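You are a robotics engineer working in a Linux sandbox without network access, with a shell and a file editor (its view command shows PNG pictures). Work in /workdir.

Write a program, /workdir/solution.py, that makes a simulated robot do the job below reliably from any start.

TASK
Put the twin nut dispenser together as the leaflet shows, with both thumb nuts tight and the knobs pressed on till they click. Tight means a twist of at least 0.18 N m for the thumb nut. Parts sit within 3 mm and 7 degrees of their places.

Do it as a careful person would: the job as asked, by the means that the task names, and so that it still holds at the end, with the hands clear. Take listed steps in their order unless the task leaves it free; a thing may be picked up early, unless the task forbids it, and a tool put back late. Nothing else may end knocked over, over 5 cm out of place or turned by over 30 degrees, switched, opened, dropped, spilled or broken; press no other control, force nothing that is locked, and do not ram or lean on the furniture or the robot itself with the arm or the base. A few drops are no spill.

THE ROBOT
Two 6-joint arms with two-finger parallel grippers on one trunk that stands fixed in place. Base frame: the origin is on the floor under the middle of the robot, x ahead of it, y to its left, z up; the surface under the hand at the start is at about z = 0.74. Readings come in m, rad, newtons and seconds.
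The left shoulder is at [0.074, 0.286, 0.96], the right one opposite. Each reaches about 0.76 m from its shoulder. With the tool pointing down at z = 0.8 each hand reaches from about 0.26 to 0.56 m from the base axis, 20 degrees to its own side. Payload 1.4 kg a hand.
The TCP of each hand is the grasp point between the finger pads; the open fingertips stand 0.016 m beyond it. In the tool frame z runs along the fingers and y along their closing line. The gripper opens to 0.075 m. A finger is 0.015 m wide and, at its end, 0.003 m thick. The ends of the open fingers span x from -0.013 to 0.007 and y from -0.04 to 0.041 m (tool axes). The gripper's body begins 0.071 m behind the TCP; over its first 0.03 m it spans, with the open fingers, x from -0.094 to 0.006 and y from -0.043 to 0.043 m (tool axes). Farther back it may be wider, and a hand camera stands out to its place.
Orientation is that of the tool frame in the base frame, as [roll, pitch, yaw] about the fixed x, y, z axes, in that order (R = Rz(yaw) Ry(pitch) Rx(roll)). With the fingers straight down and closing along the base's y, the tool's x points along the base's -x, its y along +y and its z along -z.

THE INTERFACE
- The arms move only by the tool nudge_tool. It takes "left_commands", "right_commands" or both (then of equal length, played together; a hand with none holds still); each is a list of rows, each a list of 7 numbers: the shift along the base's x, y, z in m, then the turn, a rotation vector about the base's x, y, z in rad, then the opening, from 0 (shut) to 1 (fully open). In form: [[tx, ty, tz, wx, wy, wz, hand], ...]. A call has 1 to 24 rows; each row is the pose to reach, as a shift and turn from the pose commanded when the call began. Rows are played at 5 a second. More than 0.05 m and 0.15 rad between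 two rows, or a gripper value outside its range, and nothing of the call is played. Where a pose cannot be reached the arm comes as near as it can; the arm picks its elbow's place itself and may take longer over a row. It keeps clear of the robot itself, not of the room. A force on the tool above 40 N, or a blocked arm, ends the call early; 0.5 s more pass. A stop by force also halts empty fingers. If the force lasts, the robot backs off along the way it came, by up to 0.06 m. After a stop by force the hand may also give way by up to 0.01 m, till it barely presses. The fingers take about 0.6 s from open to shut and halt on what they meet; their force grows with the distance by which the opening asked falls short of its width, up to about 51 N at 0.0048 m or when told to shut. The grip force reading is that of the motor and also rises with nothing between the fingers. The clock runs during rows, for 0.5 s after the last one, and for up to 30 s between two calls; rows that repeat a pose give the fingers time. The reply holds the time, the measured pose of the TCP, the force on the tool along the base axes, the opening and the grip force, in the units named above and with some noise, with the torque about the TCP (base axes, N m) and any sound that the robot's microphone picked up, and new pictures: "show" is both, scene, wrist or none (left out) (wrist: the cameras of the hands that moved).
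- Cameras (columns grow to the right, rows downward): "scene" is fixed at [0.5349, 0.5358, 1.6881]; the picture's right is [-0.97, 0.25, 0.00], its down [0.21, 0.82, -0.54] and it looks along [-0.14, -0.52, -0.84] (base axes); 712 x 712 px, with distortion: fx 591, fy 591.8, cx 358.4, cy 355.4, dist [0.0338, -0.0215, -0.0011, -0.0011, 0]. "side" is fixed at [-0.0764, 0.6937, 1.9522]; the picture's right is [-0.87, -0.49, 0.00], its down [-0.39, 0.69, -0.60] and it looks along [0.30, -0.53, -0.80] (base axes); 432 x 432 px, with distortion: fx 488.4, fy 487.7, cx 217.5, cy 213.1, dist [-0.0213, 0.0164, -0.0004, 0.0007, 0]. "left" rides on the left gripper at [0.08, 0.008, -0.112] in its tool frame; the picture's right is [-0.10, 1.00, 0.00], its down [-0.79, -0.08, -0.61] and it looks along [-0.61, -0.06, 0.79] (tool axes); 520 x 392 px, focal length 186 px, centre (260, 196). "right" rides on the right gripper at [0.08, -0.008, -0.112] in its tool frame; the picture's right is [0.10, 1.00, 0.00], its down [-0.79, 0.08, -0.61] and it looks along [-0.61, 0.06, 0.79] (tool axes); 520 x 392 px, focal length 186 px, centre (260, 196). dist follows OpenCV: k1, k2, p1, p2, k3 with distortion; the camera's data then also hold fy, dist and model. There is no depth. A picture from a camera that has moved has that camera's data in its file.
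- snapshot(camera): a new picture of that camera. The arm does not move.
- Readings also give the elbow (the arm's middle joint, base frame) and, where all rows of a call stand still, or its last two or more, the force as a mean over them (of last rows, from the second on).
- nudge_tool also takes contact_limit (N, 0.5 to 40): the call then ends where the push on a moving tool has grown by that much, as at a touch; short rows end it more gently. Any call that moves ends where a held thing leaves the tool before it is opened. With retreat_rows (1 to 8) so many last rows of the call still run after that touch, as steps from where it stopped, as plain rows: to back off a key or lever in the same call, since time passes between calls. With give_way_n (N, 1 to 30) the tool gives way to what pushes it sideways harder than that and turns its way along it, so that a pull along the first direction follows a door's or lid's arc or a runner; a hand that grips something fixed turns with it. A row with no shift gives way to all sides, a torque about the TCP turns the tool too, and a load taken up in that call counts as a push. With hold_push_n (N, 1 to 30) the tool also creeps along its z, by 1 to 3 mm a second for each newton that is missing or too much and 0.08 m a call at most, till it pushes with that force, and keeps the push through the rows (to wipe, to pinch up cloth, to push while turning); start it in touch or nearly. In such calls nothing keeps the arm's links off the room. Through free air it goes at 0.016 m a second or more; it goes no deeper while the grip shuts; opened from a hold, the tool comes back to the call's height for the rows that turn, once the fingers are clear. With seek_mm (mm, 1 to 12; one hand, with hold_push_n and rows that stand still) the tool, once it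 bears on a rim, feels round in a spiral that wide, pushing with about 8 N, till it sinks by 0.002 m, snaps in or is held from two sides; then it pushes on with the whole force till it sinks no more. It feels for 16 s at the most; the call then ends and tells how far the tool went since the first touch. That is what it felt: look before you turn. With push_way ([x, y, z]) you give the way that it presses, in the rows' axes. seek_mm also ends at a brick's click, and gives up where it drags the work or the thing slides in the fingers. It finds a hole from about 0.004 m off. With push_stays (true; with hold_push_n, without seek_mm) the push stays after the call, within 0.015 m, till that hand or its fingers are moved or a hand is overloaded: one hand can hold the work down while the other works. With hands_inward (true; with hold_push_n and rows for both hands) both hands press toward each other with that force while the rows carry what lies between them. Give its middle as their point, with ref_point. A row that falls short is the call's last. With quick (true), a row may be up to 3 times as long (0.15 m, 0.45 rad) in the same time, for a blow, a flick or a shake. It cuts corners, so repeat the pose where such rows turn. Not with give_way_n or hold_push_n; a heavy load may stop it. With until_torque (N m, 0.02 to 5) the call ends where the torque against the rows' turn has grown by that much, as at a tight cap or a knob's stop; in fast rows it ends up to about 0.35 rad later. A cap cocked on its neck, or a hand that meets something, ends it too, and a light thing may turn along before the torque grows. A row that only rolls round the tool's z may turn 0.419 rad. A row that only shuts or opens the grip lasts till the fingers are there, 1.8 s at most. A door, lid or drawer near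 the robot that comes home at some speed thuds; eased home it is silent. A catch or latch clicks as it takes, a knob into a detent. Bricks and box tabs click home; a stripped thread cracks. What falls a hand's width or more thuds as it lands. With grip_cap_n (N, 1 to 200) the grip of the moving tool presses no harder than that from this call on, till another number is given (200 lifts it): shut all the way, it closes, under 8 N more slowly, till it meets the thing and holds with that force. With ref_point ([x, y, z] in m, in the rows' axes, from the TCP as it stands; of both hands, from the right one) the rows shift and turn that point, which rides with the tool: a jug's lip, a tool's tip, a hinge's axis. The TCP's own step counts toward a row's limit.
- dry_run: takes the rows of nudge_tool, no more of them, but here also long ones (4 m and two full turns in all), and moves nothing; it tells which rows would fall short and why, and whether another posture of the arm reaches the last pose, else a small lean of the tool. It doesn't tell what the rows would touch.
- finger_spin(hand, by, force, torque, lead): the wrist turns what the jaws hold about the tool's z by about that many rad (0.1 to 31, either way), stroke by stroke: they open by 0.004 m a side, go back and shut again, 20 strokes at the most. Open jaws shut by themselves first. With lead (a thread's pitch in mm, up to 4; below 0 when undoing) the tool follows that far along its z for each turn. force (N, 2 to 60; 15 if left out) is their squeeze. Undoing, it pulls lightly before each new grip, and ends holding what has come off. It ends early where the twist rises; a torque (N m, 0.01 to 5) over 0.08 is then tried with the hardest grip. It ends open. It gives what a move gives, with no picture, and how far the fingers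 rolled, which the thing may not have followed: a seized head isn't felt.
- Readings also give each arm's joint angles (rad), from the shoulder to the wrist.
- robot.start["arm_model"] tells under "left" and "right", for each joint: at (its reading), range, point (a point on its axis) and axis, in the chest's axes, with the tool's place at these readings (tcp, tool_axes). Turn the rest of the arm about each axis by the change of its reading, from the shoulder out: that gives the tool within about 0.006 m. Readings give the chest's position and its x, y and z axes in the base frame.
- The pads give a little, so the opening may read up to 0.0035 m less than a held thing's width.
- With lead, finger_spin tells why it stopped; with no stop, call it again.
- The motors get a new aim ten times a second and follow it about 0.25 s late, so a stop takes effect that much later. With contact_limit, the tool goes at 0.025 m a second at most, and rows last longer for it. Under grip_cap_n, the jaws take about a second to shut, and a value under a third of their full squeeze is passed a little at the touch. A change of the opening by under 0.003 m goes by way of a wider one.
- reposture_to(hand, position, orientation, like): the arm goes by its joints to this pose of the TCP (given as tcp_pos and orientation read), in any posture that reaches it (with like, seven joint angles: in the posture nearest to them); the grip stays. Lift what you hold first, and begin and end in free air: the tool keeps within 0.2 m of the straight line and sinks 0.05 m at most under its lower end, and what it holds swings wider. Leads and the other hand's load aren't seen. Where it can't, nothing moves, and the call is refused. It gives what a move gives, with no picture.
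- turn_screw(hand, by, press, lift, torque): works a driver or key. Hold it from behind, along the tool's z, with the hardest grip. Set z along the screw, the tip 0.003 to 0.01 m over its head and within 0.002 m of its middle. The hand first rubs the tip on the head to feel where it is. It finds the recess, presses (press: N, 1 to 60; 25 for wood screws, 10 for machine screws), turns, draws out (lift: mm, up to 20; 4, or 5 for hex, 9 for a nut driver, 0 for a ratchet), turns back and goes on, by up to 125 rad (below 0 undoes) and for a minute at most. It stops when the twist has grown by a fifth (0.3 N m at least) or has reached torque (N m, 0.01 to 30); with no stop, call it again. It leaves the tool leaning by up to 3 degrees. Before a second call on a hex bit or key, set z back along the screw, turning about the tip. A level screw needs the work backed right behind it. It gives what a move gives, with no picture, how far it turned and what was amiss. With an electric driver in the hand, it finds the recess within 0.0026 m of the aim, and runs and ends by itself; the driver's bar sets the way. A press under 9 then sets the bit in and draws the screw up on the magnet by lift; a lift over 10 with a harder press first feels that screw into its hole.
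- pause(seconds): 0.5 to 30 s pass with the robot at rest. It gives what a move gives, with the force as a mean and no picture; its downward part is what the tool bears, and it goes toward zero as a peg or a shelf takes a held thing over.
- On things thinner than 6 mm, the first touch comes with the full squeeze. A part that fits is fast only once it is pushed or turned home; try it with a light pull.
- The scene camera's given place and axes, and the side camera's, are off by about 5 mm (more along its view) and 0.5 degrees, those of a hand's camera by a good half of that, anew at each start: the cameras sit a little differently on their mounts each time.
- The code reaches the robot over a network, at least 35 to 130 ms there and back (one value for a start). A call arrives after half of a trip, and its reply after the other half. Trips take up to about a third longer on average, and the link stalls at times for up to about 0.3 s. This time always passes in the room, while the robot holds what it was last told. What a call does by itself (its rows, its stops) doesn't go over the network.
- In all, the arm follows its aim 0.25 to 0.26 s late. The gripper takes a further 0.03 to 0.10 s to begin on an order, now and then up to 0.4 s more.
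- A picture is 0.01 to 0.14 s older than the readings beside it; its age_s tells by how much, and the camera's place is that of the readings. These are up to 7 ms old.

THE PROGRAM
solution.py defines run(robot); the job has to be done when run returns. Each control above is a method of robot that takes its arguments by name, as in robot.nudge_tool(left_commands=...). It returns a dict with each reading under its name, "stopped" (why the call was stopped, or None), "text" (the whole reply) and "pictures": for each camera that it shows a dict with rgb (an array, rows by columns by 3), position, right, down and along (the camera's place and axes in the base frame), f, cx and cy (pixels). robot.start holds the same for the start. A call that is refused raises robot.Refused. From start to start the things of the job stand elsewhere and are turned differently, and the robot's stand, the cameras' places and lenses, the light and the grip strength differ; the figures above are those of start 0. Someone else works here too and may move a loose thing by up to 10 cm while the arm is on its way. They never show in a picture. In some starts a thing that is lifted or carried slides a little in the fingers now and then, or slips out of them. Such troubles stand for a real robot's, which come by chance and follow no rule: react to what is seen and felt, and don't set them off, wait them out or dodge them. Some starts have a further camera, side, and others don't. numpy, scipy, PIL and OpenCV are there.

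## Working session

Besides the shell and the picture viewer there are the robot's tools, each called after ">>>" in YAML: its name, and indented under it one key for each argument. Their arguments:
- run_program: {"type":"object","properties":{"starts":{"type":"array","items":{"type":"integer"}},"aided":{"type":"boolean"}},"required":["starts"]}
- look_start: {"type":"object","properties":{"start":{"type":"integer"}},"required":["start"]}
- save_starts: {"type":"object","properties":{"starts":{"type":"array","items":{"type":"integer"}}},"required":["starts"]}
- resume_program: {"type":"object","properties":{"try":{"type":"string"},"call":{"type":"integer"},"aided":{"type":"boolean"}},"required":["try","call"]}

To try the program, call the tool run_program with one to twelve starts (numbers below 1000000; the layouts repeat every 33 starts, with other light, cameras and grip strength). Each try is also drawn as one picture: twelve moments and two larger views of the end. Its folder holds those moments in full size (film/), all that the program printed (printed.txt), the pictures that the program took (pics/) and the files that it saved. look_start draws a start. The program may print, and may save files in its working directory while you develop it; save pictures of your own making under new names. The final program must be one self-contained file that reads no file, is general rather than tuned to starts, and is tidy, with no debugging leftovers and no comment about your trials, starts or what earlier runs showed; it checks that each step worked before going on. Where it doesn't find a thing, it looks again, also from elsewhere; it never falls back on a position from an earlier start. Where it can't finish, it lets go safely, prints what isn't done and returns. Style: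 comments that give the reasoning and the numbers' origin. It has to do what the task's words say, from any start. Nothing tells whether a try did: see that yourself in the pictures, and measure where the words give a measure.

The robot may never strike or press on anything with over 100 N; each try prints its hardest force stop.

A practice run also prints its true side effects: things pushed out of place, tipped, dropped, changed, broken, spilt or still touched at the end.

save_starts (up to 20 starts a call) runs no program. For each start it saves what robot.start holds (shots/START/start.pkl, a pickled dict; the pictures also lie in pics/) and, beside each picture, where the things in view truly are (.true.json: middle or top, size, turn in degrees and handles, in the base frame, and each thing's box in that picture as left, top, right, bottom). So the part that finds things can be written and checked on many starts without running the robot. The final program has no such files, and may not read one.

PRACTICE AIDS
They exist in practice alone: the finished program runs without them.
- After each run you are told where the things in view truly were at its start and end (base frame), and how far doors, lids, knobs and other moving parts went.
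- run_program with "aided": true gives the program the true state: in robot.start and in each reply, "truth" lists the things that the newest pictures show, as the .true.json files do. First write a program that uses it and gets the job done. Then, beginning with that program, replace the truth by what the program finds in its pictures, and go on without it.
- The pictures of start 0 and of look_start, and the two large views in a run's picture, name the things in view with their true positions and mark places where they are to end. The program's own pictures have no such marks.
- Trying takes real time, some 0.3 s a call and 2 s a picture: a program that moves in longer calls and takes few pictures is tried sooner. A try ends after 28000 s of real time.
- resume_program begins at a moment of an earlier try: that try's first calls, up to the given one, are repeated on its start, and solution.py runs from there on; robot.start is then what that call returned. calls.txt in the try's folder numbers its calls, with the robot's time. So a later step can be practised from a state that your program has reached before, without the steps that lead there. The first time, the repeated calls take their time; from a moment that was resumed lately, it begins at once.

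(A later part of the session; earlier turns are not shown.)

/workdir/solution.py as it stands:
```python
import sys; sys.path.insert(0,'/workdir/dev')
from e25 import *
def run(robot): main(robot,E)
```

```bash
cd /workdir && cat src/80_job.py; cat dev/mock.py; cat dev/harness.py; cat dev/core.py
```

```text
# ------------------------------------------------------------------ the job

# The radius that the stand sweeps as it turns.
SWEPT = 0.152


class Job(Hands):
    def __init__(self, robot):
        super().__init__(robot, World(robot.start))
        self.shunned, self.detours = [], []

        def pair(kinds, x, y, z, entry):
            return [Seat(kind, self.world.stand, at(s * x, y, z), entry) for s, kind in zip((-1, 1), kinds)]

        # The seats, step by step as the leaflet has them. Left is at -x. A nut slides on as far as its thread.
        wheels, hoppers = pair([WHEEL] * 2, STATION, 0, 124.2, 31), pair([HOPPER] * 2, STATION, 0, 130, 8)
        self.steps = [
            pair([CUP] * 2, STATION, 0, DECK, 7),
            [Seat(PLATE, self.world.stand, at(0, 0, POST_TOP), STUD_TOP - POST_TOP)],
            pair([NUT] * 2, STUD, 0, STUD_TOP - 6, 6),
            pair([HOUSING] * 2, STATION, 0, PLATE_TOP - 23, 23),
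            wheels,
            [Seat(KNOB, seat, at(0, -32, 0) @ hinge(0, np.pi / 2), 12.7) for seat in wheels],
            hoppers,
            [Seat(kind, seat, at(0, 0, 100), 8) for kind, seat in zip((RED_LID, GREEN_LID), hoppers)],
            pair(TICKETS, STATION, -57, DECK, 10)]
        self.seats = sum(self.steps, [])
        # A ticket cannot be taken up from the table, so it changes hands in a slot or in the rack.
        self.pockets = self.steps[-1] + [Seat(b.kind, b.parent, b.local, 10) for b in self.world.kit if b.kind in TICKETS]

    def loose(self, *kinds):
        return [b for b in self.world.bodies if b.kind in kinds and all(seat.body is not b for seat in self.seats)]

    def lying(self):
        """The parts that are still on the table."""
        return [body for body in self.loose(*{seat.kind for seat in self.seats}) if not body.parent]

    def unfilled(self, steps):
        return [(seat.kind, seat.pose()) for seats in steps for seat in seats if not seat.body]

    def match(self, seats):
        """Plans for the parts and their seats, the best first: twins go where the two of them get most easily.
        The harder ticket goes first, while the other's slot is free to help."""
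        plans = {body: Carriage(self.world, body, self.shunned) for seat in seats for body in self.loose(seat.kind)}
        costs = {(body, seat): min(plans[body].direct(seat), 6 + 9 * np.isinf(plans[body].taking).all())
                 for seat in seats for body in self.loose(seat.kind)}

        def total(pair):
            others = sum(cost for (b, s), cost in costs.items() if b is not pair[0] and s is not pair[1])
            return (0.99 if pair[0].kind in TICKETS else 1.01) * costs[pair] + others

        return [(plans[body], seat) for body, seat in sorted(costs, key=total)]

    def carry(self, body, arm, grip, here, there, seat):
        self.world.belief.attach(body, body.parent, here)
        self.shunned.append((body, arm, grip))
        self.pick(arm, body, grip)
        if seat.parent:
            seat.local = inverse(seat.parent.pose()) @ there
            self.insert(arm, seat)
            self.confirm(arm, body, seat)
        else:
            self.put_down(arm, there)

    def set_aside(self, body, taboo=None):
        """Takes a part to a free place, from which it can be fetched even when the dispenser is whole."""
        plan = Carriage(self.world, body, self.shunned).suppose(extra=self.unfilled(self.steps))
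        stations = plan.stations(taboo)
        cost, *leg = plan.first_leg(stations) if stations and self.detours.count(body) < 3 else [np.inf]
        if np.isfinite(cost):
            self.carry(body, *leg)
            self.detours.append(body)
        return np.isfinite(cost)

    def foresee(self):
        """Sets aside a part that the growing dispenser would shut in. Tells whether there was one."""
        for k, seats in enumerate(self.steps):
            gone = self.loose(*{seat.kind for seat in sum(self.steps[:k], [])})
            for body in self.loose(*{seat.kind for seat in seats}):
                if not body.parent and norm(body.middle() - self.world.stand.middle()) < 0.3:
                    plan = Carriage(self.world, body)
                    later = plan.suppose(gone, self.unfilled(self.steps[:k + 1])).ease(plan.place)
                    if later > max(2.5, plan.taking.min() + 1) and self.set_aside(body):
                        return True
        return False

    def unblock(self, plan, seat):
        """Sets aside a part that is in the hand's way to another one, or to its seat. Tells whether there was one."""
        for place in plan.place, seat:
            cost, point = plan.suppose().ease(place), place.pose()[:3, 3]
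            for body in self.lying() if cost > 3.5 else ():
                if (body is not plan.body and norm(body.middle() - point) < 0.3
                        and plan.suppose([body]).ease(place) < min(cost, 12) - 2 and self.set_aside(body, (point, 0.2))):
                    return True
        plan.suppose()
        return False

    def advance(self, seats):
        """Carries one part one leg of its way."""
        world = self.world
        self.locate([b for b in world.kit if b.kind is not LEAFLET and (b.root() is not world.rack or b.kind in TICKETS)])
        if self.foresee():
            return
        for plan, seat in self.match(seats):
            body = plan.body
            if self.unblock(plan, seat):
                return
            cost, *leg = plan.first_leg([seat], 3 + 2 * self.detours.count(body), self.pockets if body.kind in TICKETS else None)
            if np.isfinite(cost):
                self.carry(body, *leg)
                if leg[-1] is seat:
                    seat.body = body
                else:
                    self.detours.append(body)
                return
        raise Trouble("no grip takes the %s to its place" % seats[0].kind.name)

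    def face_front(self):
        """One move toward a stand that faces the robot: it turns round the nearest point that has room for that."""
        world = self.world
        self.locate([world.stand])
        pose = world.stand.pose()
        turn, here = wrap(-np.pi / 2 - yaw_of(pose)), pose[:2, 3]
        grid = here + np.mgrid[-0.1:0.045:0.01, -0.08:0.085:0.01].reshape(2, -1).T
        free = {b: KDTree(apply(b.pose(), skin(b.kind))[:, :2]).query(grid)[0] - SWEPT for b in world.bodies
                if not b.parent and b is not world.stand}
        cost = np.linalg.norm(grid - here, axis=1) / 0.03 + 30 * ramp(grid[:, 0] - world.table[0], 0.13, 0.08)
        cost += sum((30 if body.kind in SCENERY else 3) * ramp(room, 0.022, 0) for body, room in free.items())
        for body, room in free.items():
            if room[cost.argmin()] < 0.008 and body.kind not in SCENERY and self.set_aside(body, (grid[cost.argmin()], SWEPT + 0.02)):
                return
        turns = np.linspace(0, turn, 2 + int(abs(turn) / (8 * DEG)))
        places = here + np.outer(ramp(abs(turns), 0, 22 * DEG), grid[cost.argmin()] - here)
        self.twirl(np.array([planar(*place, TABLE, yaw_of(pose) + t) for place, t in zip(places, turns)]))

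    def confirm(self, arm, body, seat):
        """Sees that a part which has just been let go sits in its seat."""
        quality = self.look(arm.name, body).get(body, 1)
        afar = self.look("scene").get(body, 0)
        offset = seat.offset(body)
        tilt = norm(offset[[3, 5]] if seat.kind is WHEEL else offset[3:5])
        if quality < 0.3 and afar < 0.3:
            self.mislay(body)
            raise Trouble("the %s is not in its seat" % seat.kind.name)
        if quality > 0.6 and seat.kind is not KNOB and (offset[2] > 3.5 * MM or norm(offset[:2]) > 4.5 * MM or tilt > 7 * DEG):
            raise Trouble("the %s sits askew" % seat.kind.name)
        self.world.belief.impose(body, seat.pose(), spread((1.2, 1.2, 0.4), (1, 8, 1.5) if seat.kind is WHEEL else (1, 1, 2)), seat.pose())

    def mislay(self, body):
        x, y, _ = body.middle()
        self.world.lay(body, planar(x, y, TABLE + body.kind.rest, 0), 30, 0)
        body.trust = 0

    def recover(self):
        """After a mishap: empties the hands and takes them clear."""
        for arm in self.world.arms.values():
            body = arm.held
            if body and not arm.holds():
                arm.held = None
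                self.mislay(body)
                self.fingers(arm, arm.grip.opening)
            elif not body and arm.opening == 0:
                self.let_go(arm, min(arm.width + 0.016, OPEN))
                self.withdraw(arm)
            if arm.astray:
                self.travel(arm, polar(arm, *PARK))
                self.regain(arm)
            if arm.held and body.kind in TICKETS:
                self.insert(arm, body.source)
            elif arm.held:
                plan = Carriage(self.world, body)
                k = plan.holds.index((arm, arm.grip))
                costs, poses = min(map(plan.costs, plan.stations()),
                                   key=lambda table: table[0][k] + norm((table[1][k] - body.pose())[:3, 3]))
                self.put_down(arm, poses[k])

    def persist(self, action, *arguments):
        """Does something, clearing up and trying anew after each mishap."""
        for _ in range(6):
            try:
                self.recover()
                return action(*arguments)
            except Trouble as trouble:
                last = trouble
        raise last

    def screw(self, seat):
        nut = seat.body
        bottom = Seat(NUT, seat.parent, shifted(seat.local, -6 * MM * EZ))
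        if not self.tighten(nut, bottom) or bottom.offset(nut)[2] > 2.5 * MM:
            raise Trouble("the thumb nut is not tight")
        seat.local = bottom.local
        self.world.belief.impose(nut, bottom.pose(), spread(0.3, (0.5, 0.5, np.inf)), bottom.pose())

    def assemble(self):
        self.survey()
        for seats in self.steps:
            # Knobs and tickets go on from the front. The plate gives a hold until the housings cover it.
            for tolerance in [45] + [12] * 9 if seats[0].kind is HOUSING else ():
                if abs(wrap(yaw_of(self.world.stand.pose()) + np.pi / 2)) < tolerance * DEG:
                    break
                self.persist(self.face_front)
            for _ in range(16):
                empty = [seat for seat in seats if not seat.body]
                if not empty:
                    break
                self.persist(self.advance, empty)
                for seat in empty:
                    if seat.body and seat.kind is NUT:
                        self.persist(self.screw, seat)
            else:
                raise Trouble("the %s does not get to its place" % empty[0].kind.name)

    def finish(self):
        self.persist(self.park, *self.world.arms.values())


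def run(robot):
    cv2.setNumThreads(1)
    job = Job(robot)
    try:
        job.assemble()
        print("The dispenser is put together.")
    except Trouble as trouble:
        print("Not finished: %s. In place so far: %s." % (trouble, ", ".join(s.kind.name for s in job.seats if s.body) or "nothing"))
    job.finish()
from ex import *
from t_plan import setup
class Refused(Exception): pass
class Mock:
    Refused=Refused
    def __init__(s,st):
        s.start=load(st); s.n=0; s.t=0; s.truth={}; s.last=s.start; s.nl=0
    def bind(s,j):
        s.j=j; s.cmd={n:a.told.copy() for n,a in j.world.arms.items()}; s.q={n:a.q.copy() for n,a in j.world.arms.items()}; s.w={n:OPEN for n in s.q}; s.turns=0; s.rng=np.random.default_rng(0); s.worst=(9,)
    def nudge_tool(s,left_commands=None,right_commands=None,show='none',quick=False,grip_cap_n=None):
        r={'stopped':None,'pictures':{},'text':''}; s.n+=1; j=s.j
        for n,rows in(('left',left_commands),('right',right_commands)):
            a=j.world.arms[n]
            if rows:
                R=np.array(rows); assert 1<=len(R)<=24 and np.isfinite(R).all(); D=np.diff(np.vstack([np.zeros(7),R]),axis=0); k=3 if quick else 1
                assert np.linalg.norm(D[:,:3],axis=1).max()<=.05*k and np.linalg.norm(D[:,3:6],axis=1).max()<=.15*k,'row too long'
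                s.t+=.2*len(R)+.6; Q=[]
                for row in R:
                    c,spare=angles(a.side,nudged(s.cmd[n],row[:6]))
                    if spare<-1e-4 or (c<LIMITS[:,0]).any() or (c>LIMITS[:,1]).any(): say('  SHORT',s.n,spare,c); j.troubles.append('short %d'%s.n)
                    b=BAND+SCATTER*s.rng.standard_normal(6); s.q[n]=np.where(abs(c-s.q[n])>b,c-np.sign(c-s.q[n])*b,s.q[n]); Q.append(s.q[n])
                s.cmd[n]=nudged(s.cmd[n],R[-1,:6]); s.w[n]=max(R[-1,6]*OPEN,j.gw if R[-1,6]==0 else 0)
                if a.held and a.held.kind is KNOB and j.seat and j.seat.offset(a.held)[2]<.003: r['heard']='snap'
                s.turns+=norm(R[-1,3:6])*(quick and R[-1,6]==0)
            T=links(a.side,s.q[n])[5]; r[n+'_tcp_pos']=T[:3,3]; r[n+'_orientation']=Rotation.from_matrix(T[:3,:3]).as_euler('xyz'); r[n+'_width']=s.w[n]
            r[n+'_moment']=[0,0,.4*(s.turns>6.3*2*np.pi)]; r[n+'_wrist_force']=[0,0,0]
        r['time_s']=s.t; s.last=r; return r
class M(X):
    gw=0
    def look(s,camera,*w,**k): s.view=None; return {}
    def survey(s): [s.world.view(n,s.robot.start['pictures'][n]) for n in s.world.arms]; s.both([polar(arm,*PARK) for arm in s.world.arms.values()])
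    def locate(s,b): pass
    def shut(s,arm,body,grip): s.gw=grip.width; super().shut(arm,body,grip)
    def sweep(s,nut): r=super().sweep(nut); s.span=r[3]; return r
    def advance(s,seats):
        for x in seats:
            for b in s.world.of(x.kind):
                if b not in s.world.bodies and not x.body: b.parent,b.local=x.parent,x.local; x.body=b; return
        s.guard(Job.advance,s,seats)
    def face_front(s): s.guard(Job.face_front,s)
    def screw(s,seat): s.twists=[]; s.robot.turns=0; s.guard(Job.screw,s,seat)
def brief():
    import re; out=[]
    for l in open('log.txt'):
        m=re.match(r'  pick (.*) (left|right) tilt (-?\d+)',l)
        if m: out.append(m[1].split()[-1][:3]+'.'+m[2][0]+m[3])
        elif 'put down' in l: out[-1]+='>'
        elif 'twirl' in l: out.append('T('+' '.join(l.split()[1:7])+')')
        elif 'set aside' in l: out.append('A')
        elif 'rake' in l: out.append('RAKE')
    return ' '.join(out)
World.review=lambda *a:False
if __name__=='__main__':
  for st in map(int,sys.argv[1:]):
    os.makedirs(f'/tmp/m{st}',exist_ok=True); os.chdir(f'/tmp/m{st}'); open('log.txt','w')
    j0=setup(st); r=Mock(st); j=M(r); vars(j).update({k:v for k,v in vars(j0).items() if k!='robot'}); r.bind(j); j.troubles=[]; t0=time.time()
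    try: j.assemble(); j.finish(); msg='DONE'
    except Trouble as t: msg='FAILED '+str(t)
    print(st,msg,sum(s.body is not None for s in j.seats),'t %.0f calls %d cpu %.0f'%(r.t,r.n,time.time()-t0),sorted(set(j.troubles))[:5],brief(),flush=True)
import sys; sys.path.insert(0,'/workdir/dev')
import core, copyreg, traceback
from core import *
def _kind(n): return getattr(core,n)
KN={id(v):k for k,v in vars(core).items() if isinstance(v,Kind)}
copyreg.pickle(Kind,lambda k:(_kind,(KN[id(k)],)) if id(k) in KN else (copyreg._reconstructor,(Kind,object,None),k.__dict__))
def say(*a):
    with open('log.txt','a') as f: print(*a,file=f)
def pack(r):
    r=dict(r)
    if r.get('pictures'): r['pictures']={c:{**p,'rgb':cv2.imencode('.png',np.ascontiguousarray(p['rgb']))[1]} for c,p in r['pictures'].items()}
    return r
def unpack(r):
    r=dict(r)
    if r.get('pictures'): r['pictures']={c:{**p,'rgb':cv2.imdecode(p['rgb'],1)} for c,p in r['pictures'].items()}
    return r
class Logged:
    def __init__(s,robot): s.r=robot; s.start=robot.start; s.Refused=robot.Refused; s.n=0; s.f=open('calls.pkl','wb'); s.truth={}; s.t=0; s.note('start',{},robot.start)
    def note(s,name,k,r):
        pickle.dump((s.n,name,k,pack(r)),s.f); s.f.flush()
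        if 'time_s' in r: s.last=r; s.t=r['time_s']; s.nl=s.n
        if r.get('truth'): s.truth=r['truth']
        if r.get('stopped'): say('  STOP',s.n,r['stopped'])
        if r.get('heard'): say('  HEARD',s.n,r['heard'])
    def __getattr__(s,name):
        def f(**k):
            t0=time.time(); r=getattr(s.r,name)(**k); r['wall']=time.time()-t0; s.n+=1; s.note(name,k,r); return r
        return f
def folder(run):
    a,_,b=str(run).partition('_'); return glob.glob(f'/workdir/runs/{int(a):03d}_'+(f'start{b}' if b else '*'))[0]
def calls(run):
    f=open(folder(run)+'/calls.pkl','rb'); out={}
    try:
        while 1: n,name,k,r=pickle.load(f); out[n if name!='start' else -1]=(name,k,r)
    except EOFError: return out
def key(r): return '%.1f_%.4f_%.4f'%(r['time_s'],r['left_tcp_pos'][0],r['right_tcp_pos'][0])
def checkpoint(job,name=''):
    d={k:v for k,v in vars(job).items() if k not in('robot','view','reply','pictures')}
    pickle.dump((job.robot.nl,d),open('ck_%s_%03d.pkl'%(key(job.robot.last),job.robot.nl),'wb')); say('==',name,'call',job.robot.nl,'t',job.robot.t,'cpu %.0f'%time.process_time())
def restore(job,robot):
    val=lambda k:np.array(list(map(float,k.split('_')[:3])))*[.01,1,1]
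    f=min(sorted(glob.glob('/workdir/runs/*/ck_*.pkl'))[::-1],key=lambda f:norm(val(f.split('ck_')[1])-val(key(robot.start)))); print('restore',f,key(robot.start))
    robot.n,d=pickle.load(open(f,'rb')); vars(job).update(d); job.reply=robot.start; job.pictures={}; job.robot=robot; job.world.read(robot.start)
def things(robot):
    t=robot.truth
    return t['things'] if isinstance(t,dict) else t
def ckpt(run,n):
    return pickle.load(open(glob.glob(folder(run)+f'/ck_*_{n:03d}.pkl')[0],'rb'))[1]
def _grip(n,i): return GRIPS[getattr(core,n)][i]
GN={id(g):(KN[id(k)],i) for k,G in GRIPS.items() for i,g in enumerate(G)}
copyreg.pickle(Grip,lambda g:(_grip,GN[id(g)]) if id(g) in GN else (copyreg._reconstructor,(Grip,object,None),g.__dict__))
import sys,glob,os; os.environ['OPENBLAS_NUM_THREADS']=os.environ['OMP_NUM_THREADS']='1'; import cv2; cv2.setNumThreads(1); sys.path.insert(0,'/workdir/dev')
for _f in sorted(glob.glob(os.environ.get('SRC','/workdir/src')+'/*.py')): exec(compile(open(_f).read(),_f,'exec'))
from view import grid,up,log
from truth import truth
from mont import load
import pickle,time
np.set_printoptions(precision=3,suppress=True,linewidth=170)
KIND={'dispenser stand':STAND,'bridge plate':PLATE,'catch cup':CUP,'wheel housing':HOUSING,'paddle wheel':WHEEL,'hopper':HOPPER,'red hopper lid':RED_LID,'green hopper lid':GREEN_LID,'red price ticket':RED_TICKET,'green price ticket':GREEN_TICKET,'thumb nut':NUT,'wheel knob':KNOB}
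def true_bodies(T):
    out=[]
    for t in T:
        k=KIND[t['name']]; x,y,z=t['centre']; yaw=t['yaw']*DEG
        out.append((k,planar(x,y,TABLE+k.rest+.008*('ticket' in k.name),yaw)@frame(-k.middle*[1,1,0])))
    return out
def draw(view,bodies,k=2,box=None,gam=.6,txt=None,sup={}):
    im=up(view.rgb,k,gam); S=[b.shape() for b in bodies]
    for i,b in enumerate(bodies):
        o=Outline(view,*S[i],S[:i]+S[i+1:],spacing=2)
        c=(255,0,255) if sup.get(b,1)>=Fit.GOOD else (255,0,0)
        for p in o.pixel: cv2.circle(im,tuple(np.round(((p+.5)*k-.5)*4).astype(int)),3,c,-1,shift=2)
        if b in sup and len(o.pixel): cv2.putText(im,'%.2f'%sup[b],tuple((o.pixel.min(0)*k).astype(int)),0,.45,(0,0,255),1)
    if box is not None: im=im[max(0,int(box[1]*k)):int(box[3]*k),max(0,int(box[0]*k)):int(box[2]*k)]
    im=im.copy()
    if txt is not None: cv2.putText(im,str(txt),(5,22),0,.7,(255,255,0),2)
    return im
```

```bash
cd /workdir && printf "import sys; sys.path.insert(0,'/workdir/dev')\nfrom ex import *\ndef run(robot): main(robot)\n" > solution.py && mkdir -p snap/026 && cp src/*.py snap/026/ && cd dev && (timeout 300 python3 mock.py 17 4) && df -h /workdir | tail -1 && du -sh /workdir/runs && free -m
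```

```text
17 DONE 17 t 766 calls 413 cpu 15 [] cup.r36 cup.l42 pla.l36 nut.r24 nut.l36 T(left 30 0.0624 8 of 22) T(left 30 0.054 14 of 15) hou.l24 hou.r36 whe.l30 whe.r36 kno.r24 kno.l48 hop.l30 hop.r60 lid.l42 lid.r48 tic.r42 tic.r42
4 DONE 17 t 774 calls 418 cpu 16 [] cup.l30 cup.r36 pla.l36 nut.r24 nut.l36 hou.l36 hou.r42 whe.l36 whe.r54 kno.r24 kno.l42 hop.l42 hop.r60 lid.l48 lid.r54 tic.r42 tic.l42 tic.r42
/dev/vda        252G  3.4G   78G   5% /
1.6G	/workdir/runs
               total        used        free      shared  buff/cache   available
Mem:            3984         318        3505          13         388        3666
Swap:              0           0           0
```

>>> run_program:
  starts: [17,20,5,15,4,23,3,24,13,7]
  aided: true

```text
start 17: the program ran to its end; ended at 1619 s after 984 calls; force stops 0; side effects: none; picture: runs/026_start17/film.png
truly, at the start (base frame, m): dispenser stand middle [0.58, 0.032, 0.795], turned 74.0 degrees; bridge plate middle [0.431, 0.031, 0.745], turned -97.0 degrees; catch cup middle [0.698, 0.342, 0.761], turned -81.0 degrees; wheel housing middle [0.394, 0.336, 0.771], turned 151.0 degrees; paddle wheel middle [0.523, 0.306, 0.758], turned -96.0 degrees; hopper middle [0.528, 0.431, 0.794], turned -87.0 degrees; red hopper lid middle [0.411, 0.479, 0.754], turned 175.0 degrees; red price ticket middle [0.632, -0.285, 0.769], turned -83.0 degrees; catch cup middle [0.497, -0.202, 0.761], turned 33.0 degrees; wheel housing middle [0.394, -0.246, 0.771], turned 166.0 degrees; paddle wheel middle [0.534, -0.278, 0.758], turned -96.0 degrees; hopper middle [0.692, -0.401, 0.794], turned 27.0 degrees; green hopper lid middle [0.396, -0.423, 0.754], turned -131.0 degrees; green price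 ticket middle [0.622, -0.2, 0.769], turned -83.0 degrees; thumb nut middle [0.649, 0.212, 0.748], turned -80.0 degrees; wheel knob middle [0.674, 0.552, 0.749], turned 67.0 degrees
truly, at the end (base frame, m): dispenser stand middle [0.563, 0.037, 0.795], turned 89.0 degrees; bridge plate middle [0.552, 0.036, 0.833], turned -91.0 degrees; catch cup middle [0.552, 0.085, 0.777], turned -64.0 degrees; wheel housing middle [0.552, 0.085, 0.846], turned 89.0 degrees; paddle wheel middle [0.545, 0.085, 0.864], turned -91.0 degrees; hopper middle [0.655, 0.175, 0.79], turned 57.0 degrees; red hopper lid middle [0.689, 0.086, 0.769], turned 68.0 degrees; red price ticket middle [0.517, 0.088, 0.776], turned -88.0 degrees; catch cup middle [0.549, -0.011, 0.777], turned 77.0 degrees; wheel housing middle [0.551, -0.012, 0.846], turned 88.0 degrees; paddle wheel middle [0.544, -0.012, 0.864], turned -92.0 degrees; hopper middle [0.553, 0.026, 0.907], turned 89.0 degrees; green hopper lid middle [0.554, 0.062, 0.955], turned -91.0 degrees; green price ticket middle [0.481, -0.008, 0.742], turned -87.0 degrees; thumb nut middle [0.554, 0.155, 0.846], turned -112.0 degrees; wheel knob middle [0.512, -0.011, 0.864], turned 88.0 degrees
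DONE | placed 17 | t 1619 wall 3324 cpu 173 MB 301 | ['223 the thumb nut does not go in', '336 the stand lies otherwise than it seemed', '466 the knob does not go in', '583 the knob does not go in', '918 the green ticket does not go in']

start 20: the program ran to its end; ended at 1387 s after 780 calls; force stops 0; side effects: none; picture: runs/026_start20/film.png
truly, at the start (base frame, m): dispenser stand middle [0.474, 0.181, 0.795], turned 111.0 degrees; bridge plate middle [0.289, 0.15, 0.745], turned -106.0 degrees; catch cup middle [0.342, 0.384, 0.761], turned -58.0 degrees; wheel housing middle [0.277, 0.468, 0.771], turned -95.0 degrees; paddle wheel middle [0.436, 0.386, 0.758], turned -87.0 degrees; hopper middle [0.632, 0.458, 0.794], turned 56.0 degrees; red hopper lid middle [0.286, 0.581, 0.754], turned 37.0 degrees; red price ticket middle [0.566, -0.208, 0.769], turned -89.0 degrees; catch cup middle [0.466, -0.021, 0.761], turned 96.0 degrees; wheel housing middle [0.358, -0.209, 0.771], turned 164.0 degrees; paddle wheel middle [0.417, -0.14, 0.758], turned -90.0 degrees; hopper middle [0.473, -0.235, 0.794], turned 90.0 degrees; green hopper lid middle [0.437, -0.351, 0.754], turned 129.0 degrees; green price ticket middle [0.563, -0.122, 0.769], turned -89.0 degrees; thumb nut middle [0.404, 0.598, 0.748], turned 73.0 degrees; wheel knob middle [0.48, 0.507, 0.749], turned 124.0 degrees
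truly, at the end (base frame, m): dispenser stand middle [0.407, 0.172, 0.795], turned -92.0 degrees; bridge plate middle [0.419, 0.171, 0.833], turned 88.0 degrees; catch cup middle [0.416, 0.122, 0.777], turned 73.0 degrees; wheel housing middle [0.416, 0.124, 0.846], turned -92.0 degrees; paddle wheel middle [0.407, 0.124, 0.864], turned -92.0 degrees; hopper middle [0.632, 0.458, 0.794], turned 56.0 degrees; red hopper lid middle [0.286, 0.581, 0.754], turned 37.0 degrees; red price ticket middle [0.566, -0.208, 0.769], turned -89.0 degrees; catch cup middle [0.42, 0.219, 0.777], turned -83.0 degrees; wheel housing middle [0.422, 0.219, 0.846], turned -92.0 degrees; paddle wheel middle [0.415, 0.22, 0.864], turned -92.0 degrees; hopper middle [0.473, -0.235, 0.794], turned 90.0 degrees; green hopper lid middle [0.437, -0.351, 0.754], turned 129.0 degrees; green price ticket middle [0.563, -0.122, 0.769], turned -89.0 degrees; thumb nut middle [0.413, 0.053, 0.846], turned 128.0 degrees; wheel knob middle [0.48, 0.507, 0.749], turned 124.0 degrees
FAILED the knob does not go in | placed 9 | t 1387 wall 2965 cpu 134 MB 254 | ['21 something has been moved', '22 the cup lies otherwise than it seemed', '37 the arm fell short', '291 the paddle wheel lies otherwise than it seemed', '383 the knob does not go in', '460 the knob does not go in', '546 the knob does not go in', '621 the knob does not go in', '693 the knob does not go in', '773 the knob does not go in']

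start 5: the program ran to its end; ended at 1093 s after 569 calls; force stops 0; side effects: none; picture: runs/026_start5/film.png
truly, at the start (base frame, m): dispenser stand middle [0.484, -0.001, 0.795], turned -94.0 degrees; bridge plate middle [0.357, -0.022, 0.745], turned -91.0 degrees; catch cup middle [0.456, 0.341, 0.761], turned -114.0 degrees; wheel housing middle [0.571, 0.192, 0.771], turned 122.0 degrees; paddle wheel middle [0.475, 0.241, 0.758], turned -95.0 degrees; hopper middle [0.301, 0.169, 0.794], turned 89.0 degrees; red hopper lid middle [0.481, 0.48, 0.754], turned 98.0 degrees; red price ticket middle [0.69, -0.351, 0.769], turned -76.0 degrees; catch cup middle [0.365, -0.2, 0.761], turned -90.0 degrees; wheel housing middle [0.377, -0.277, 0.771], turned -73.0 degrees; paddle wheel middle [0.466, -0.218, 0.758], turned -81.0 degrees; hopper middle [0.49, -0.368, 0.794], turned 1.0 degrees; green hopper lid middle [0.377, -0.406, 0.754], turned 59.0 degrees; green price ticket middle [0.669, -0.268, 0.769], turned -76.0 degrees; thumb nut middle [0.608, 0.033, 0.748], turned -29.0 degrees; wheel knob middle [0.392, 0.465, 0.749], turned 138.0 degrees
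truly, at the end (base frame, m): dispenser stand middle [0.484, -0.001, 0.795], turned -94.0 degrees; bridge plate middle [0.496, -0.001, 0.833], turned -94.0 degrees; catch cup middle [0.497, 0.047, 0.777], turned -149.0 degrees; wheel housing middle [0.499, 0.047, 0.846], turned 87.0 degrees; paddle wheel middle [0.492, 0.048, 0.864], turned -94.0 degrees; hopper middle [0.5, 0.047, 0.924], turned 87.0 degrees; red hopper lid middle [0.5, 0.047, 0.984], turned 87.0 degrees; red price ticket middle [0.442, 0.05, 0.777], turned -93.0 degrees; catch cup middle [0.493, -0.049, 0.777], turned -124.0 degrees; wheel housing middle [0.493, -0.05, 0.846], turned -94.0 degrees; paddle wheel middle [0.486, -0.049, 0.864], turned -94.0 degrees; hopper middle [0.493, -0.05, 0.924], turned 86.0 degrees; green hopper lid middle [0.493, -0.05, 0.984], turned 86.0 degrees; green price ticket middle [0.436, -0.046, 0.777], turned -93.0 degrees; thumb nut middle [0.503, 0.116, 0.846], turned -102.0 degrees; wheel knob middle [0.461, 0.049, 0.864], turned 86.0 degrees
DONE | placed 17 | t 1093 wall 2245 cpu 110 MB 245 | ['387 the knob does not go in']

start 15: the program ran to its end; ended at 1228 s after 668 calls; force stops 0; side effects: none; picture: runs/026_start15/film.png
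truly, at the start (base frame, m): dispenser stand middle [0.536, 0.164, 0.795], turned -95.0 degrees; bridge plate middle [0.425, 0.05, 0.745], turned -90.0 degrees; catch cup middle [0.348, 0.117, 0.761], turned -149.0 degrees; wheel housing middle [0.663, 0.487, 0.771], turned 109.0 degrees; paddle wheel middle [0.58, 0.348, 0.758], turned -83.0 degrees; hopper middle [0.689, 0.338, 0.794], turned 99.0 degrees; red hopper lid middle [0.386, 0.372, 0.754], turned 125.0 degrees; red price ticket middle [0.605, -0.27, 0.769], turned -110.0 degrees; catch cup middle [0.482, -0.199, 0.761], turned 33.0 degrees; wheel housing middle [0.528, -0.444, 0.771], turned 81.0 degrees; paddle wheel middle [0.506, -0.107, 0.758], turned -81.0 degrees; hopper middle [0.645, -0.452, 0.794], turned -11.0 degrees; green hopper lid middle [0.475, -0.35, 0.754], turned 3.0 degrees; green price ticket middle [0.635, -0.189, 0.769], turned -110.0 degrees; thumb nut middle [0.417, 0.548, 0.748], turned -104.0 degrees; wheel knob middle [0.649, 0.175, 0.749], turned 126.0 degrees
truly, at the end (base frame, m): dispenser stand middle [0.536, 0.164, 0.795], turned -95.0 degrees; bridge plate middle [0.548, 0.164, 0.833], turned -95.0 degrees; catch cup middle [0.552, 0.212, 0.777], turned -126.0 degrees; wheel housing middle [0.552, 0.212, 0.846], turned 86.0 degrees; paddle wheel middle [0.545, 0.213, 0.864], turned -94.0 degrees; hopper middle [0.553, 0.212, 0.924], turned 85.0 degrees; red hopper lid middle [0.552, 0.211, 0.984], turned 85.0 degrees; red price ticket middle [0.495, 0.215, 0.777], turned -95.0 degrees; catch cup middle [0.545, 0.115, 0.777], turned 57.0 degrees; wheel housing middle [0.543, 0.117, 0.846], turned 85.0 degrees; paddle wheel middle [0.534, 0.117, 0.864], turned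 -93.0 degrees; hopper middle [0.544, 0.117, 0.924], turned 85.0 degrees; green hopper lid middle [0.544, 0.117, 0.984], turned 85.0 degrees; green price ticket middle [0.484, 0.12, 0.777], turned -95.0 degrees; thumb nut middle [0.557, 0.281, 0.846], turned -165.0 degrees; wheel knob middle [0.503, 0.119, 0.864], turned 87.0 degrees
DONE | placed 17 | t 1228 wall 2272 cpu 112 MB 244 | ['203 the thumb nut does not go in', '548 the hopper does not go in', '594 something has been moved']

start 4: the program ran to its end; ended at 697 s after 336 calls; force stops 0; side effects: none; picture: runs/026_start4/film.png
truly, at the start (base frame, m): dispenser stand middle [0.554, 0.062, 0.795], turned -114.0 degrees; bridge plate middle [0.386, 0.112, 0.745], turned 95.0 degrees; catch cup middle [0.532, 0.279, 0.761], turned 180.0 degrees; wheel housing middle [0.395, 0.295, 0.771], turned -84.0 degrees; paddle wheel middle [0.494, 0.362, 0.758], turned -109.0 degrees; hopper middle [0.602, 0.434, 0.794], turned -84.0 degrees; red hopper lid middle [0.401, 0.527, 0.754], turned 132.0 degrees; red price ticket middle [0.624, -0.236, 0.769], turned -101.0 degrees; catch cup middle [0.509, -0.175, 0.761], turned 159.0 degrees; wheel housing middle [0.694, -0.449, 0.771], turned 155.0 degrees; paddle wheel middle [0.478, -0.281, 0.758], turned -119.0 degrees; hopper middle [0.606, -0.335, 0.794], turned -91.0 degrees; green hopper lid middle [0.553, -0.447, 0.754], turned -116.0 degrees; green price ticket middle [0.641, -0.151, 0.769], turned -101.0 degrees; thumb nut middle [0.376, 0.387, 0.748], turned 0.0 degrees; wheel knob middle [0.637, 0.279, 0.749], turned 147.0 degrees
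truly, at the end (base frame, m): dispenser stand middle [0.554, 0.062, 0.795], turned -114.0 degrees; bridge plate middle [0.564, 0.056, 0.833], turned 66.0 degrees; catch cup middle [0.586, 0.101, 0.777], turned 156.0 degrees; wheel housing middle [0.557, 0.267, 0.764], turned -174.0 degrees; paddle wheel middle [0.494, 0.362, 0.758], turned -109.0 degrees; hopper middle [0.602, 0.434, 0.794], turned -84.0 degrees; red hopper lid middle [0.401, 0.527, 0.754], turned 132.0 degrees; red price ticket middle [0.624, -0.236, 0.769], turned -101.0 degrees; catch cup middle [0.546, 0.014, 0.777], turned -169.0 degrees; wheel housing middle [0.694, -0.449, 0.771], turned 155.0 degrees; paddle wheel middle [0.478, -0.281, 0.758], turned -119.0 degrees; hopper middle [0.606, -0.335, 0.794], turned -91.0 degrees; green hopper lid middle [0.553, -0.447, 0.754], turned -116.0 degrees; green price ticket middle [0.641, -0.151, 0.769], turned -101.0 degrees; thumb nut middle [0.612, 0.165, 0.846], turned -57.0 degrees; wheel knob middle [0.637, 0.279, 0.749], turned 147.0 degrees
FAILED something has been moved | placed 5 | t 697 wall 1295 cpu 53 MB 259 | ['313 stopped in row 8 (left hand): the held thing left the tool; ', '318 something has been moved', '323 something has been moved', '325 something has been moved', '332 something has been moved', '334 something has been moved']

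start 23: the program ran to its end; ended at 803 s after 360 calls; force stops 0; side effects: none; picture: runs/026_start23/film.png
truly, at the start (base frame, m): dispenser stand middle [0.472, -0.052, 0.795], turned -87.0 degrees; bridge plate middle [0.28, -0.059, 0.745], turned -90.0 degrees; catch cup middle [0.285, 0.153, 0.761], turned 67.0 degrees; wheel housing middle [0.254, 0.246, 0.771], turned 125.0 degrees; paddle wheel middle [0.499, 0.254, 0.758], turned -86.0 degrees; hopper middle [0.368, 0.344, 0.794], turned 25.0 degrees; red hopper lid middle [0.424, 0.155, 0.754], turned 34.0 degrees; red price ticket middle [0.572, -0.411, 0.769], turned -81.0 degrees; catch cup middle [0.32, -0.267, 0.761], turned -28.0 degrees; wheel housing middle [0.473, -0.251, 0.771], turned 121.0 degrees; paddle wheel middle [0.45, -0.347, 0.758], turned -75.0 degrees; hopper middle [0.475, -0.562, 0.794], turned 96.0 degrees; green hopper lid middle [0.341, -0.532, 0.754], turned 154.0 degrees; green price ticket middle [0.559, -0.326, 0.769], turned -81.0 degrees; thumb nut middle [0.579, 0.223, 0.748], turned 66.0 degrees; wheel knob middle [0.341, 0.257, 0.749], turned 145.0 degrees
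truly, at the end (base frame, m): dispenser stand middle [0.472, -0.052, 0.795], turned -87.0 degrees; bridge plate middle [0.482, -0.051, 0.833], turned -87.0 degrees; catch cup middle [0.481, -0.003, 0.777], turned 55.0 degrees; wheel housing middle [0.265, -0.107, 0.771], turned 90.0 degrees; paddle wheel middle [0.499, 0.254, 0.758], turned -86.0 degrees; hopper middle [0.368, 0.344, 0.794], turned 25.0 degrees; red hopper lid middle [0.424, 0.155, 0.754], turned 34.0 degrees; red price ticket middle [0.572, -0.411, 0.769], turned -81.0 degrees; catch cup middle [0.486, -0.099, 0.777], turned -11.0 degrees; wheel housing middle [0.473, -0.251, 0.771], turned 121.0 degrees; paddle wheel middle [0.45, -0.347, 0.758], turned -75.0 degrees; hopper middle [0.475, -0.562, 0.794], turned 96.0 degrees; green hopper lid middle [0.341, -0.532, 0.754], turned 154.0 degrees; green price ticket middle [0.559, -0.326, 0.769], turned -81.0 degrees; thumb nut middle [0.478, 0.067, 0.846], turned 6.0 degrees; wheel knob middle [0.341, 0.257, 0.749], turned 145.0 degrees
FAILED no grip takes the thumb nut to its place | placed 4 | t 802 wall 1415 cpu 118 MB 292 | ['41 the arm fell short', '46 the arm fell short', '129 the thumb nut is not in its seat', '262 something has been moved', '339 something has been moved', '357 no grip takes the thumb nut to its place', '357 no grip takes the thumb nut to its place', '357 no grip takes the thumb nut to its place', '357 no grip takes the thumb nut to its place', '357 no grip takes the thumb nut to its place']

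start 3: the program ran to its end; ended at 505 s after 263 calls; force stops 0; side effects: none; picture: runs/026_start3/film.png
truly, at the start (base frame, m): dispenser stand middle [0.49, -0.037, 0.795], turned -83.0 degrees; bridge plate middle [0.364, -0.022, 0.745], turned -91.0 degrees; catch cup middle [0.527, 0.223, 0.761], turned 146.0 degrees; wheel housing middle [0.375, 0.284, 0.771], turned 157.0 degrees; paddle wheel middle [0.397, 0.182, 0.758], turned -100.0 degrees; hopper middle [0.634, 0.257, 0.794], turned -55.0 degrees; red hopper lid middle [0.515, 0.458, 0.754], turned -165.0 degrees; red price ticket middle [0.652, -0.397, 0.769], turned -90.0 degrees; catch cup middle [0.351, -0.365, 0.761], turned -166.0 degrees; wheel housing middle [0.427, -0.237, 0.771], turned 104.0 degrees; paddle wheel middle [0.521, -0.351, 0.758], turned -91.0 degrees; hopper middle [0.551, -0.509, 0.794], turned -19.0 degrees; green hopper lid middle [0.424, -0.489, 0.754], turned -38.0 degrees; green price ticket middle [0.652, -0.311, 0.769], turned -90.0 degrees; thumb nut middle [0.603, -0.074, 0.748], turned 6.0 degrees; wheel knob middle [0.418, 0.447, 0.749], turned -53.0 degrees
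truly, at the end (base frame, m): dispenser stand middle [0.49, -0.037, 0.795], turned -83.0 degrees; bridge plate middle [0.501, -0.036, 0.833], turned -83.0 degrees; catch cup middle [0.495, 0.011, 0.777], turned 124.0 degrees; wheel housing middle [0.375, 0.284, 0.771], turned 157.0 degrees; paddle wheel middle [0.397, 0.182, 0.758], turned -100.0 degrees; hopper middle [0.634, 0.257, 0.794], turned -55.0 degrees; red hopper lid middle [0.515, 0.458, 0.754], turned -165.0 degrees; red price ticket middle [0.652, -0.397, 0.769], turned -90.0 degrees; catch cup middle [0.507, -0.085, 0.777], turned -127.0 degrees; wheel housing middle [0.427, -0.237, 0.771], turned 104.0 degrees; paddle wheel middle [0.521, -0.351, 0.758], turned -91.0 degrees; hopper middle [0.551, -0.509, 0.794], turned -19.0 degrees; green hopper lid middle [0.424, -0.489, 0.754], turned -38.0 degrees; green price ticket middle [0.652, -0.311, 0.769], turned -90.0 degrees; thumb nut middle [0.599, 0.071, 0.748], turned -176.0 degrees; wheel knob middle [0.418, 0.447, 0.749], turned -53.0 degrees
FAILED the fingers missed the thumb nut | placed 5 | t 505 wall 869 cpu 42 MB 301 | ['226 the fingers missed the thumb nut', '233 the fingers missed the thumb nut', '239 the fingers missed the thumb nut', '247 the fingers missed the thumb nut', '252 the fingers missed the thumb nut', '259 the fingers missed the thumb nut']

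start 24: the program ran to its end; ended at 1084 s after 562 calls; force stops 0; side effects: none; picture: runs/026_start24/film.png
truly, at the start (base frame, m): dispenser stand middle [0.501, -0.017, 0.795], turned -90.0 degrees; bridge plate middle [0.377, -0.007, 0.745], turned -87.0 degrees; catch cup middle [0.302, 0.233, 0.761], turned 177.0 degrees; wheel housing middle [0.405, 0.403, 0.771], turned 94.0 degrees; paddle wheel middle [0.425, 0.224, 0.758], turned -83.0 degrees; hopper middle [0.521, 0.429, 0.794], turned -18.0 degrees; red hopper lid middle [0.519, 0.205, 0.754], turned -78.0 degrees; red price ticket middle [0.605, -0.305, 0.769], turned -94.0 degrees; catch cup middle [0.33, -0.276, 0.761], turned -18.0 degrees; wheel housing middle [0.527, -0.211, 0.771], turned -75.0 degrees; paddle wheel middle [0.481, -0.304, 0.758], turned -95.0 degrees; hopper middle [0.524, -0.392, 0.794], turned 79.0 degrees; green hopper lid middle [0.413, -0.467, 0.754], turned -120.0 degrees; green price ticket middle [0.611, -0.219, 0.769], turned -94.0 degrees; thumb nut middle [0.59, 0.21, 0.748], turned 92.0 degrees; wheel knob middle [0.34, 0.158, 0.749], turned -6.0 degrees
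truly, at the end (base frame, m): dispenser stand middle [0.501, -0.017, 0.795], turned -90.0 degrees; bridge plate middle [0.513, -0.017, 0.833], turned -90.0 degrees; catch cup middle [0.513, 0.03, 0.777], turned 164.0 degrees; wheel housing middle [0.514, 0.031, 0.846], turned 90.0 degrees; paddle wheel middle [0.506, 0.032, 0.864], turned -90.0 degrees; hopper middle [0.514, 0.031, 0.924], turned -90.0 degrees; red hopper lid middle [0.514, 0.031, 0.984], turned -90.0 degrees; red price ticket middle [0.456, 0.03, 0.777], turned -90.0 degrees; catch cup middle [0.511, -0.064, 0.777], turned -1.0 degrees; wheel housing middle [0.513, -0.065, 0.846], turned -89.0 degrees; paddle wheel middle [0.504, -0.066, 0.864], turned -89.0 degrees; hopper middle [0.514, -0.065, 0.924], turned 91.0 degrees; green hopper lid middle [0.514, -0.065, 0.984], turned -89.0 degrees; green price ticket middle [0.455, -0.066, 0.777], turned -90.0 degrees; thumb nut middle [0.513, 0.101, 0.846], turned 42.0 degrees; wheel knob middle [0.473, -0.066, 0.864], turned -89.0 degrees
DONE | placed 17 | t 1084 wall 2164 cpu 102 MB 252 | []

start 13: the program ran to its end; ended at 1030 s after 532 calls; force stops 0; side effects: none; picture: runs/026_start13/film.png
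truly, at the start (base frame, m): dispenser stand middle [0.495, 0.1, 0.795], turned -90.0 degrees; bridge plate middle [0.357, -0.01, 0.745], turned 106.0 degrees; catch cup middle [0.664, 0.444, 0.761], turned -12.0 degrees; wheel housing middle [0.371, 0.31, 0.771], turned 152.0 degrees; paddle wheel middle [0.537, 0.351, 0.758], turned -107.0 degrees; hopper middle [0.506, 0.583, 0.794], turned -91.0 degrees; red hopper lid middle [0.325, 0.465, 0.754], turned -104.0 degrees; red price ticket middle [0.594, -0.236, 0.769], turned -89.0 degrees; catch cup middle [0.398, -0.198, 0.761], turned -111.0 degrees; wheel housing middle [0.388, -0.282, 0.771], turned -104.0 degrees; paddle wheel middle [0.503, -0.123, 0.758], turned -92.0 degrees; hopper middle [0.448, -0.404, 0.794], turned 143.0 degrees; green hopper lid middle [0.682, -0.34, 0.754], turned -46.0 degrees; green price ticket middle [0.592, -0.15, 0.769], turned -89.0 degrees; thumb nut middle [0.311, 0.159, 0.748], turned -177.0 degrees; wheel knob middle [0.419, 0.462, 0.749], turned -42.0 degrees
truly, at the end (base frame, m): dispenser stand middle [0.495, 0.1, 0.795], turned -90.0 degrees; bridge plate middle [0.507, 0.1, 0.833], turned 90.0 degrees; catch cup middle [0.508, 0.148, 0.777], turned -12.0 degrees; wheel housing middle [0.507, 0.148, 0.846], turned 90.0 degrees; paddle wheel middle [0.499, 0.148, 0.864], turned -89.0 degrees; hopper middle [0.508, 0.149, 0.924], turned -90.0 degrees; red hopper lid middle [0.508, 0.148, 0.984], turned -90.0 degrees; red price ticket middle [0.45, 0.148, 0.777], turned -91.0 degrees; catch cup middle [0.506, 0.052, 0.777], turned -99.0 degrees; wheel housing middle [0.507, 0.052, 0.846], turned -91.0 degrees; paddle wheel middle [0.498, 0.052, 0.864],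 turned -91.0 degrees; hopper middle [0.508, 0.052, 0.924], turned -91.0 degrees; green hopper lid middle [0.508, 0.052, 0.984], turned -91.0 degrees; green price ticket middle [0.447, 0.052, 0.777], turned -90.0 degrees; thumb nut middle [0.507, 0.218, 0.846], turned 169.0 degrees; wheel knob middle [0.467, 0.053, 0.864], turned 88.0 degrees
DONE | placed 17 | t 1030 wall 1957 cpu 91 MB 312 | ['309 the paddle wheel lies otherwise than it seemed']

start 7: the program ran to its end; ended at 343 s after 160 calls; force stops 0; side effects: none; picture: runs/026_start7/film.png
truly, at the start (base frame, m): dispenser stand middle [0.407, -0.341, 0.795], turned -90.0 degrees; bridge plate middle [0.284, -0.3, 0.745], turned -94.0 degrees; catch cup middle [0.306, 0.144, 0.761], turned 79.0 degrees; wheel housing middle [0.211, -0.235, 0.771], turned 89.0 degrees; paddle wheel middle [0.414, 0.002, 0.758], turned -55.0 degrees; hopper middle [0.531, -0.01, 0.794], turned -50.0 degrees; red hopper lid middle [0.244, 0.038, 0.754], turned -63.0 degrees; red price ticket middle [0.497, -0.615, 0.769], turned -85.0 degrees; catch cup middle [0.295, -0.548, 0.761], turned 16.0 degrees; wheel housing middle [0.235, -0.643, 0.771], turned 169.0 degrees; paddle wheel middle [0.384, -0.524, 0.758], turned -85.0 degrees; hopper middle [0.313, -0.805, 0.794], turned -157.0 degrees; green hopper lid middle [0.485, -0.743, 0.754], turned -27.0 degrees; green price ticket middle [0.489, -0.529, 0.769], turned -85.0 degrees; thumb nut middle [0.265, -0.125, 0.748], turned -157.0 degrees; wheel knob middle [0.197, -0.122, 0.749], turned 167.0 degrees
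truly, at the end (base frame, m): dispenser stand middle [0.407, -0.341, 0.795], turned -90.0 degrees; bridge plate middle [0.418, -0.342, 0.833], turned -90.0 degrees; catch cup middle [0.419, -0.39, 0.777], turned 6.0 degrees; wheel housing middle [0.211, -0.235, 0.771], turned 89.0 degrees; paddle wheel middle [0.414, 0.002, 0.758], turned -55.0 degrees; hopper middle [0.531, -0.01, 0.794], turned -50.0 degrees; red hopper lid middle [0.244, 0.038, 0.754], turned -63.0 degrees; red price ticket middle [0.497, -0.615, 0.769], turned -85.0 degrees; catch cup middle [0.417, -0.293, 0.777], turned 63.0 degrees; wheel housing middle [0.235, -0.643, 0.771], turned 169.0 degrees; paddle wheel middle [0.384, -0.524, 0.758], turned -85.0 degrees; hopper middle [0.313, -0.805, 0.794], turned -157.0 degrees; green hopper lid middle [0.485, -0.743, 0.754], turned -27.0 degrees; green price ticket middle [0.489, -0.529, 0.769], turned -85.0 degrees; thumb nut middle [0.419, -0.223, 0.846], turned 129.0 degrees; wheel knob middle [0.197, -0.122, 0.749], turned 167.0 degrees
FAILED something has been moved | placed 4 | t 343 wall 606 cpu 41 MB 268 | ['148 something has been moved', '150 something has been moved', '152 something has been moved', '154 something has been moved', '156 something has been moved', '158 something has been moved']
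```

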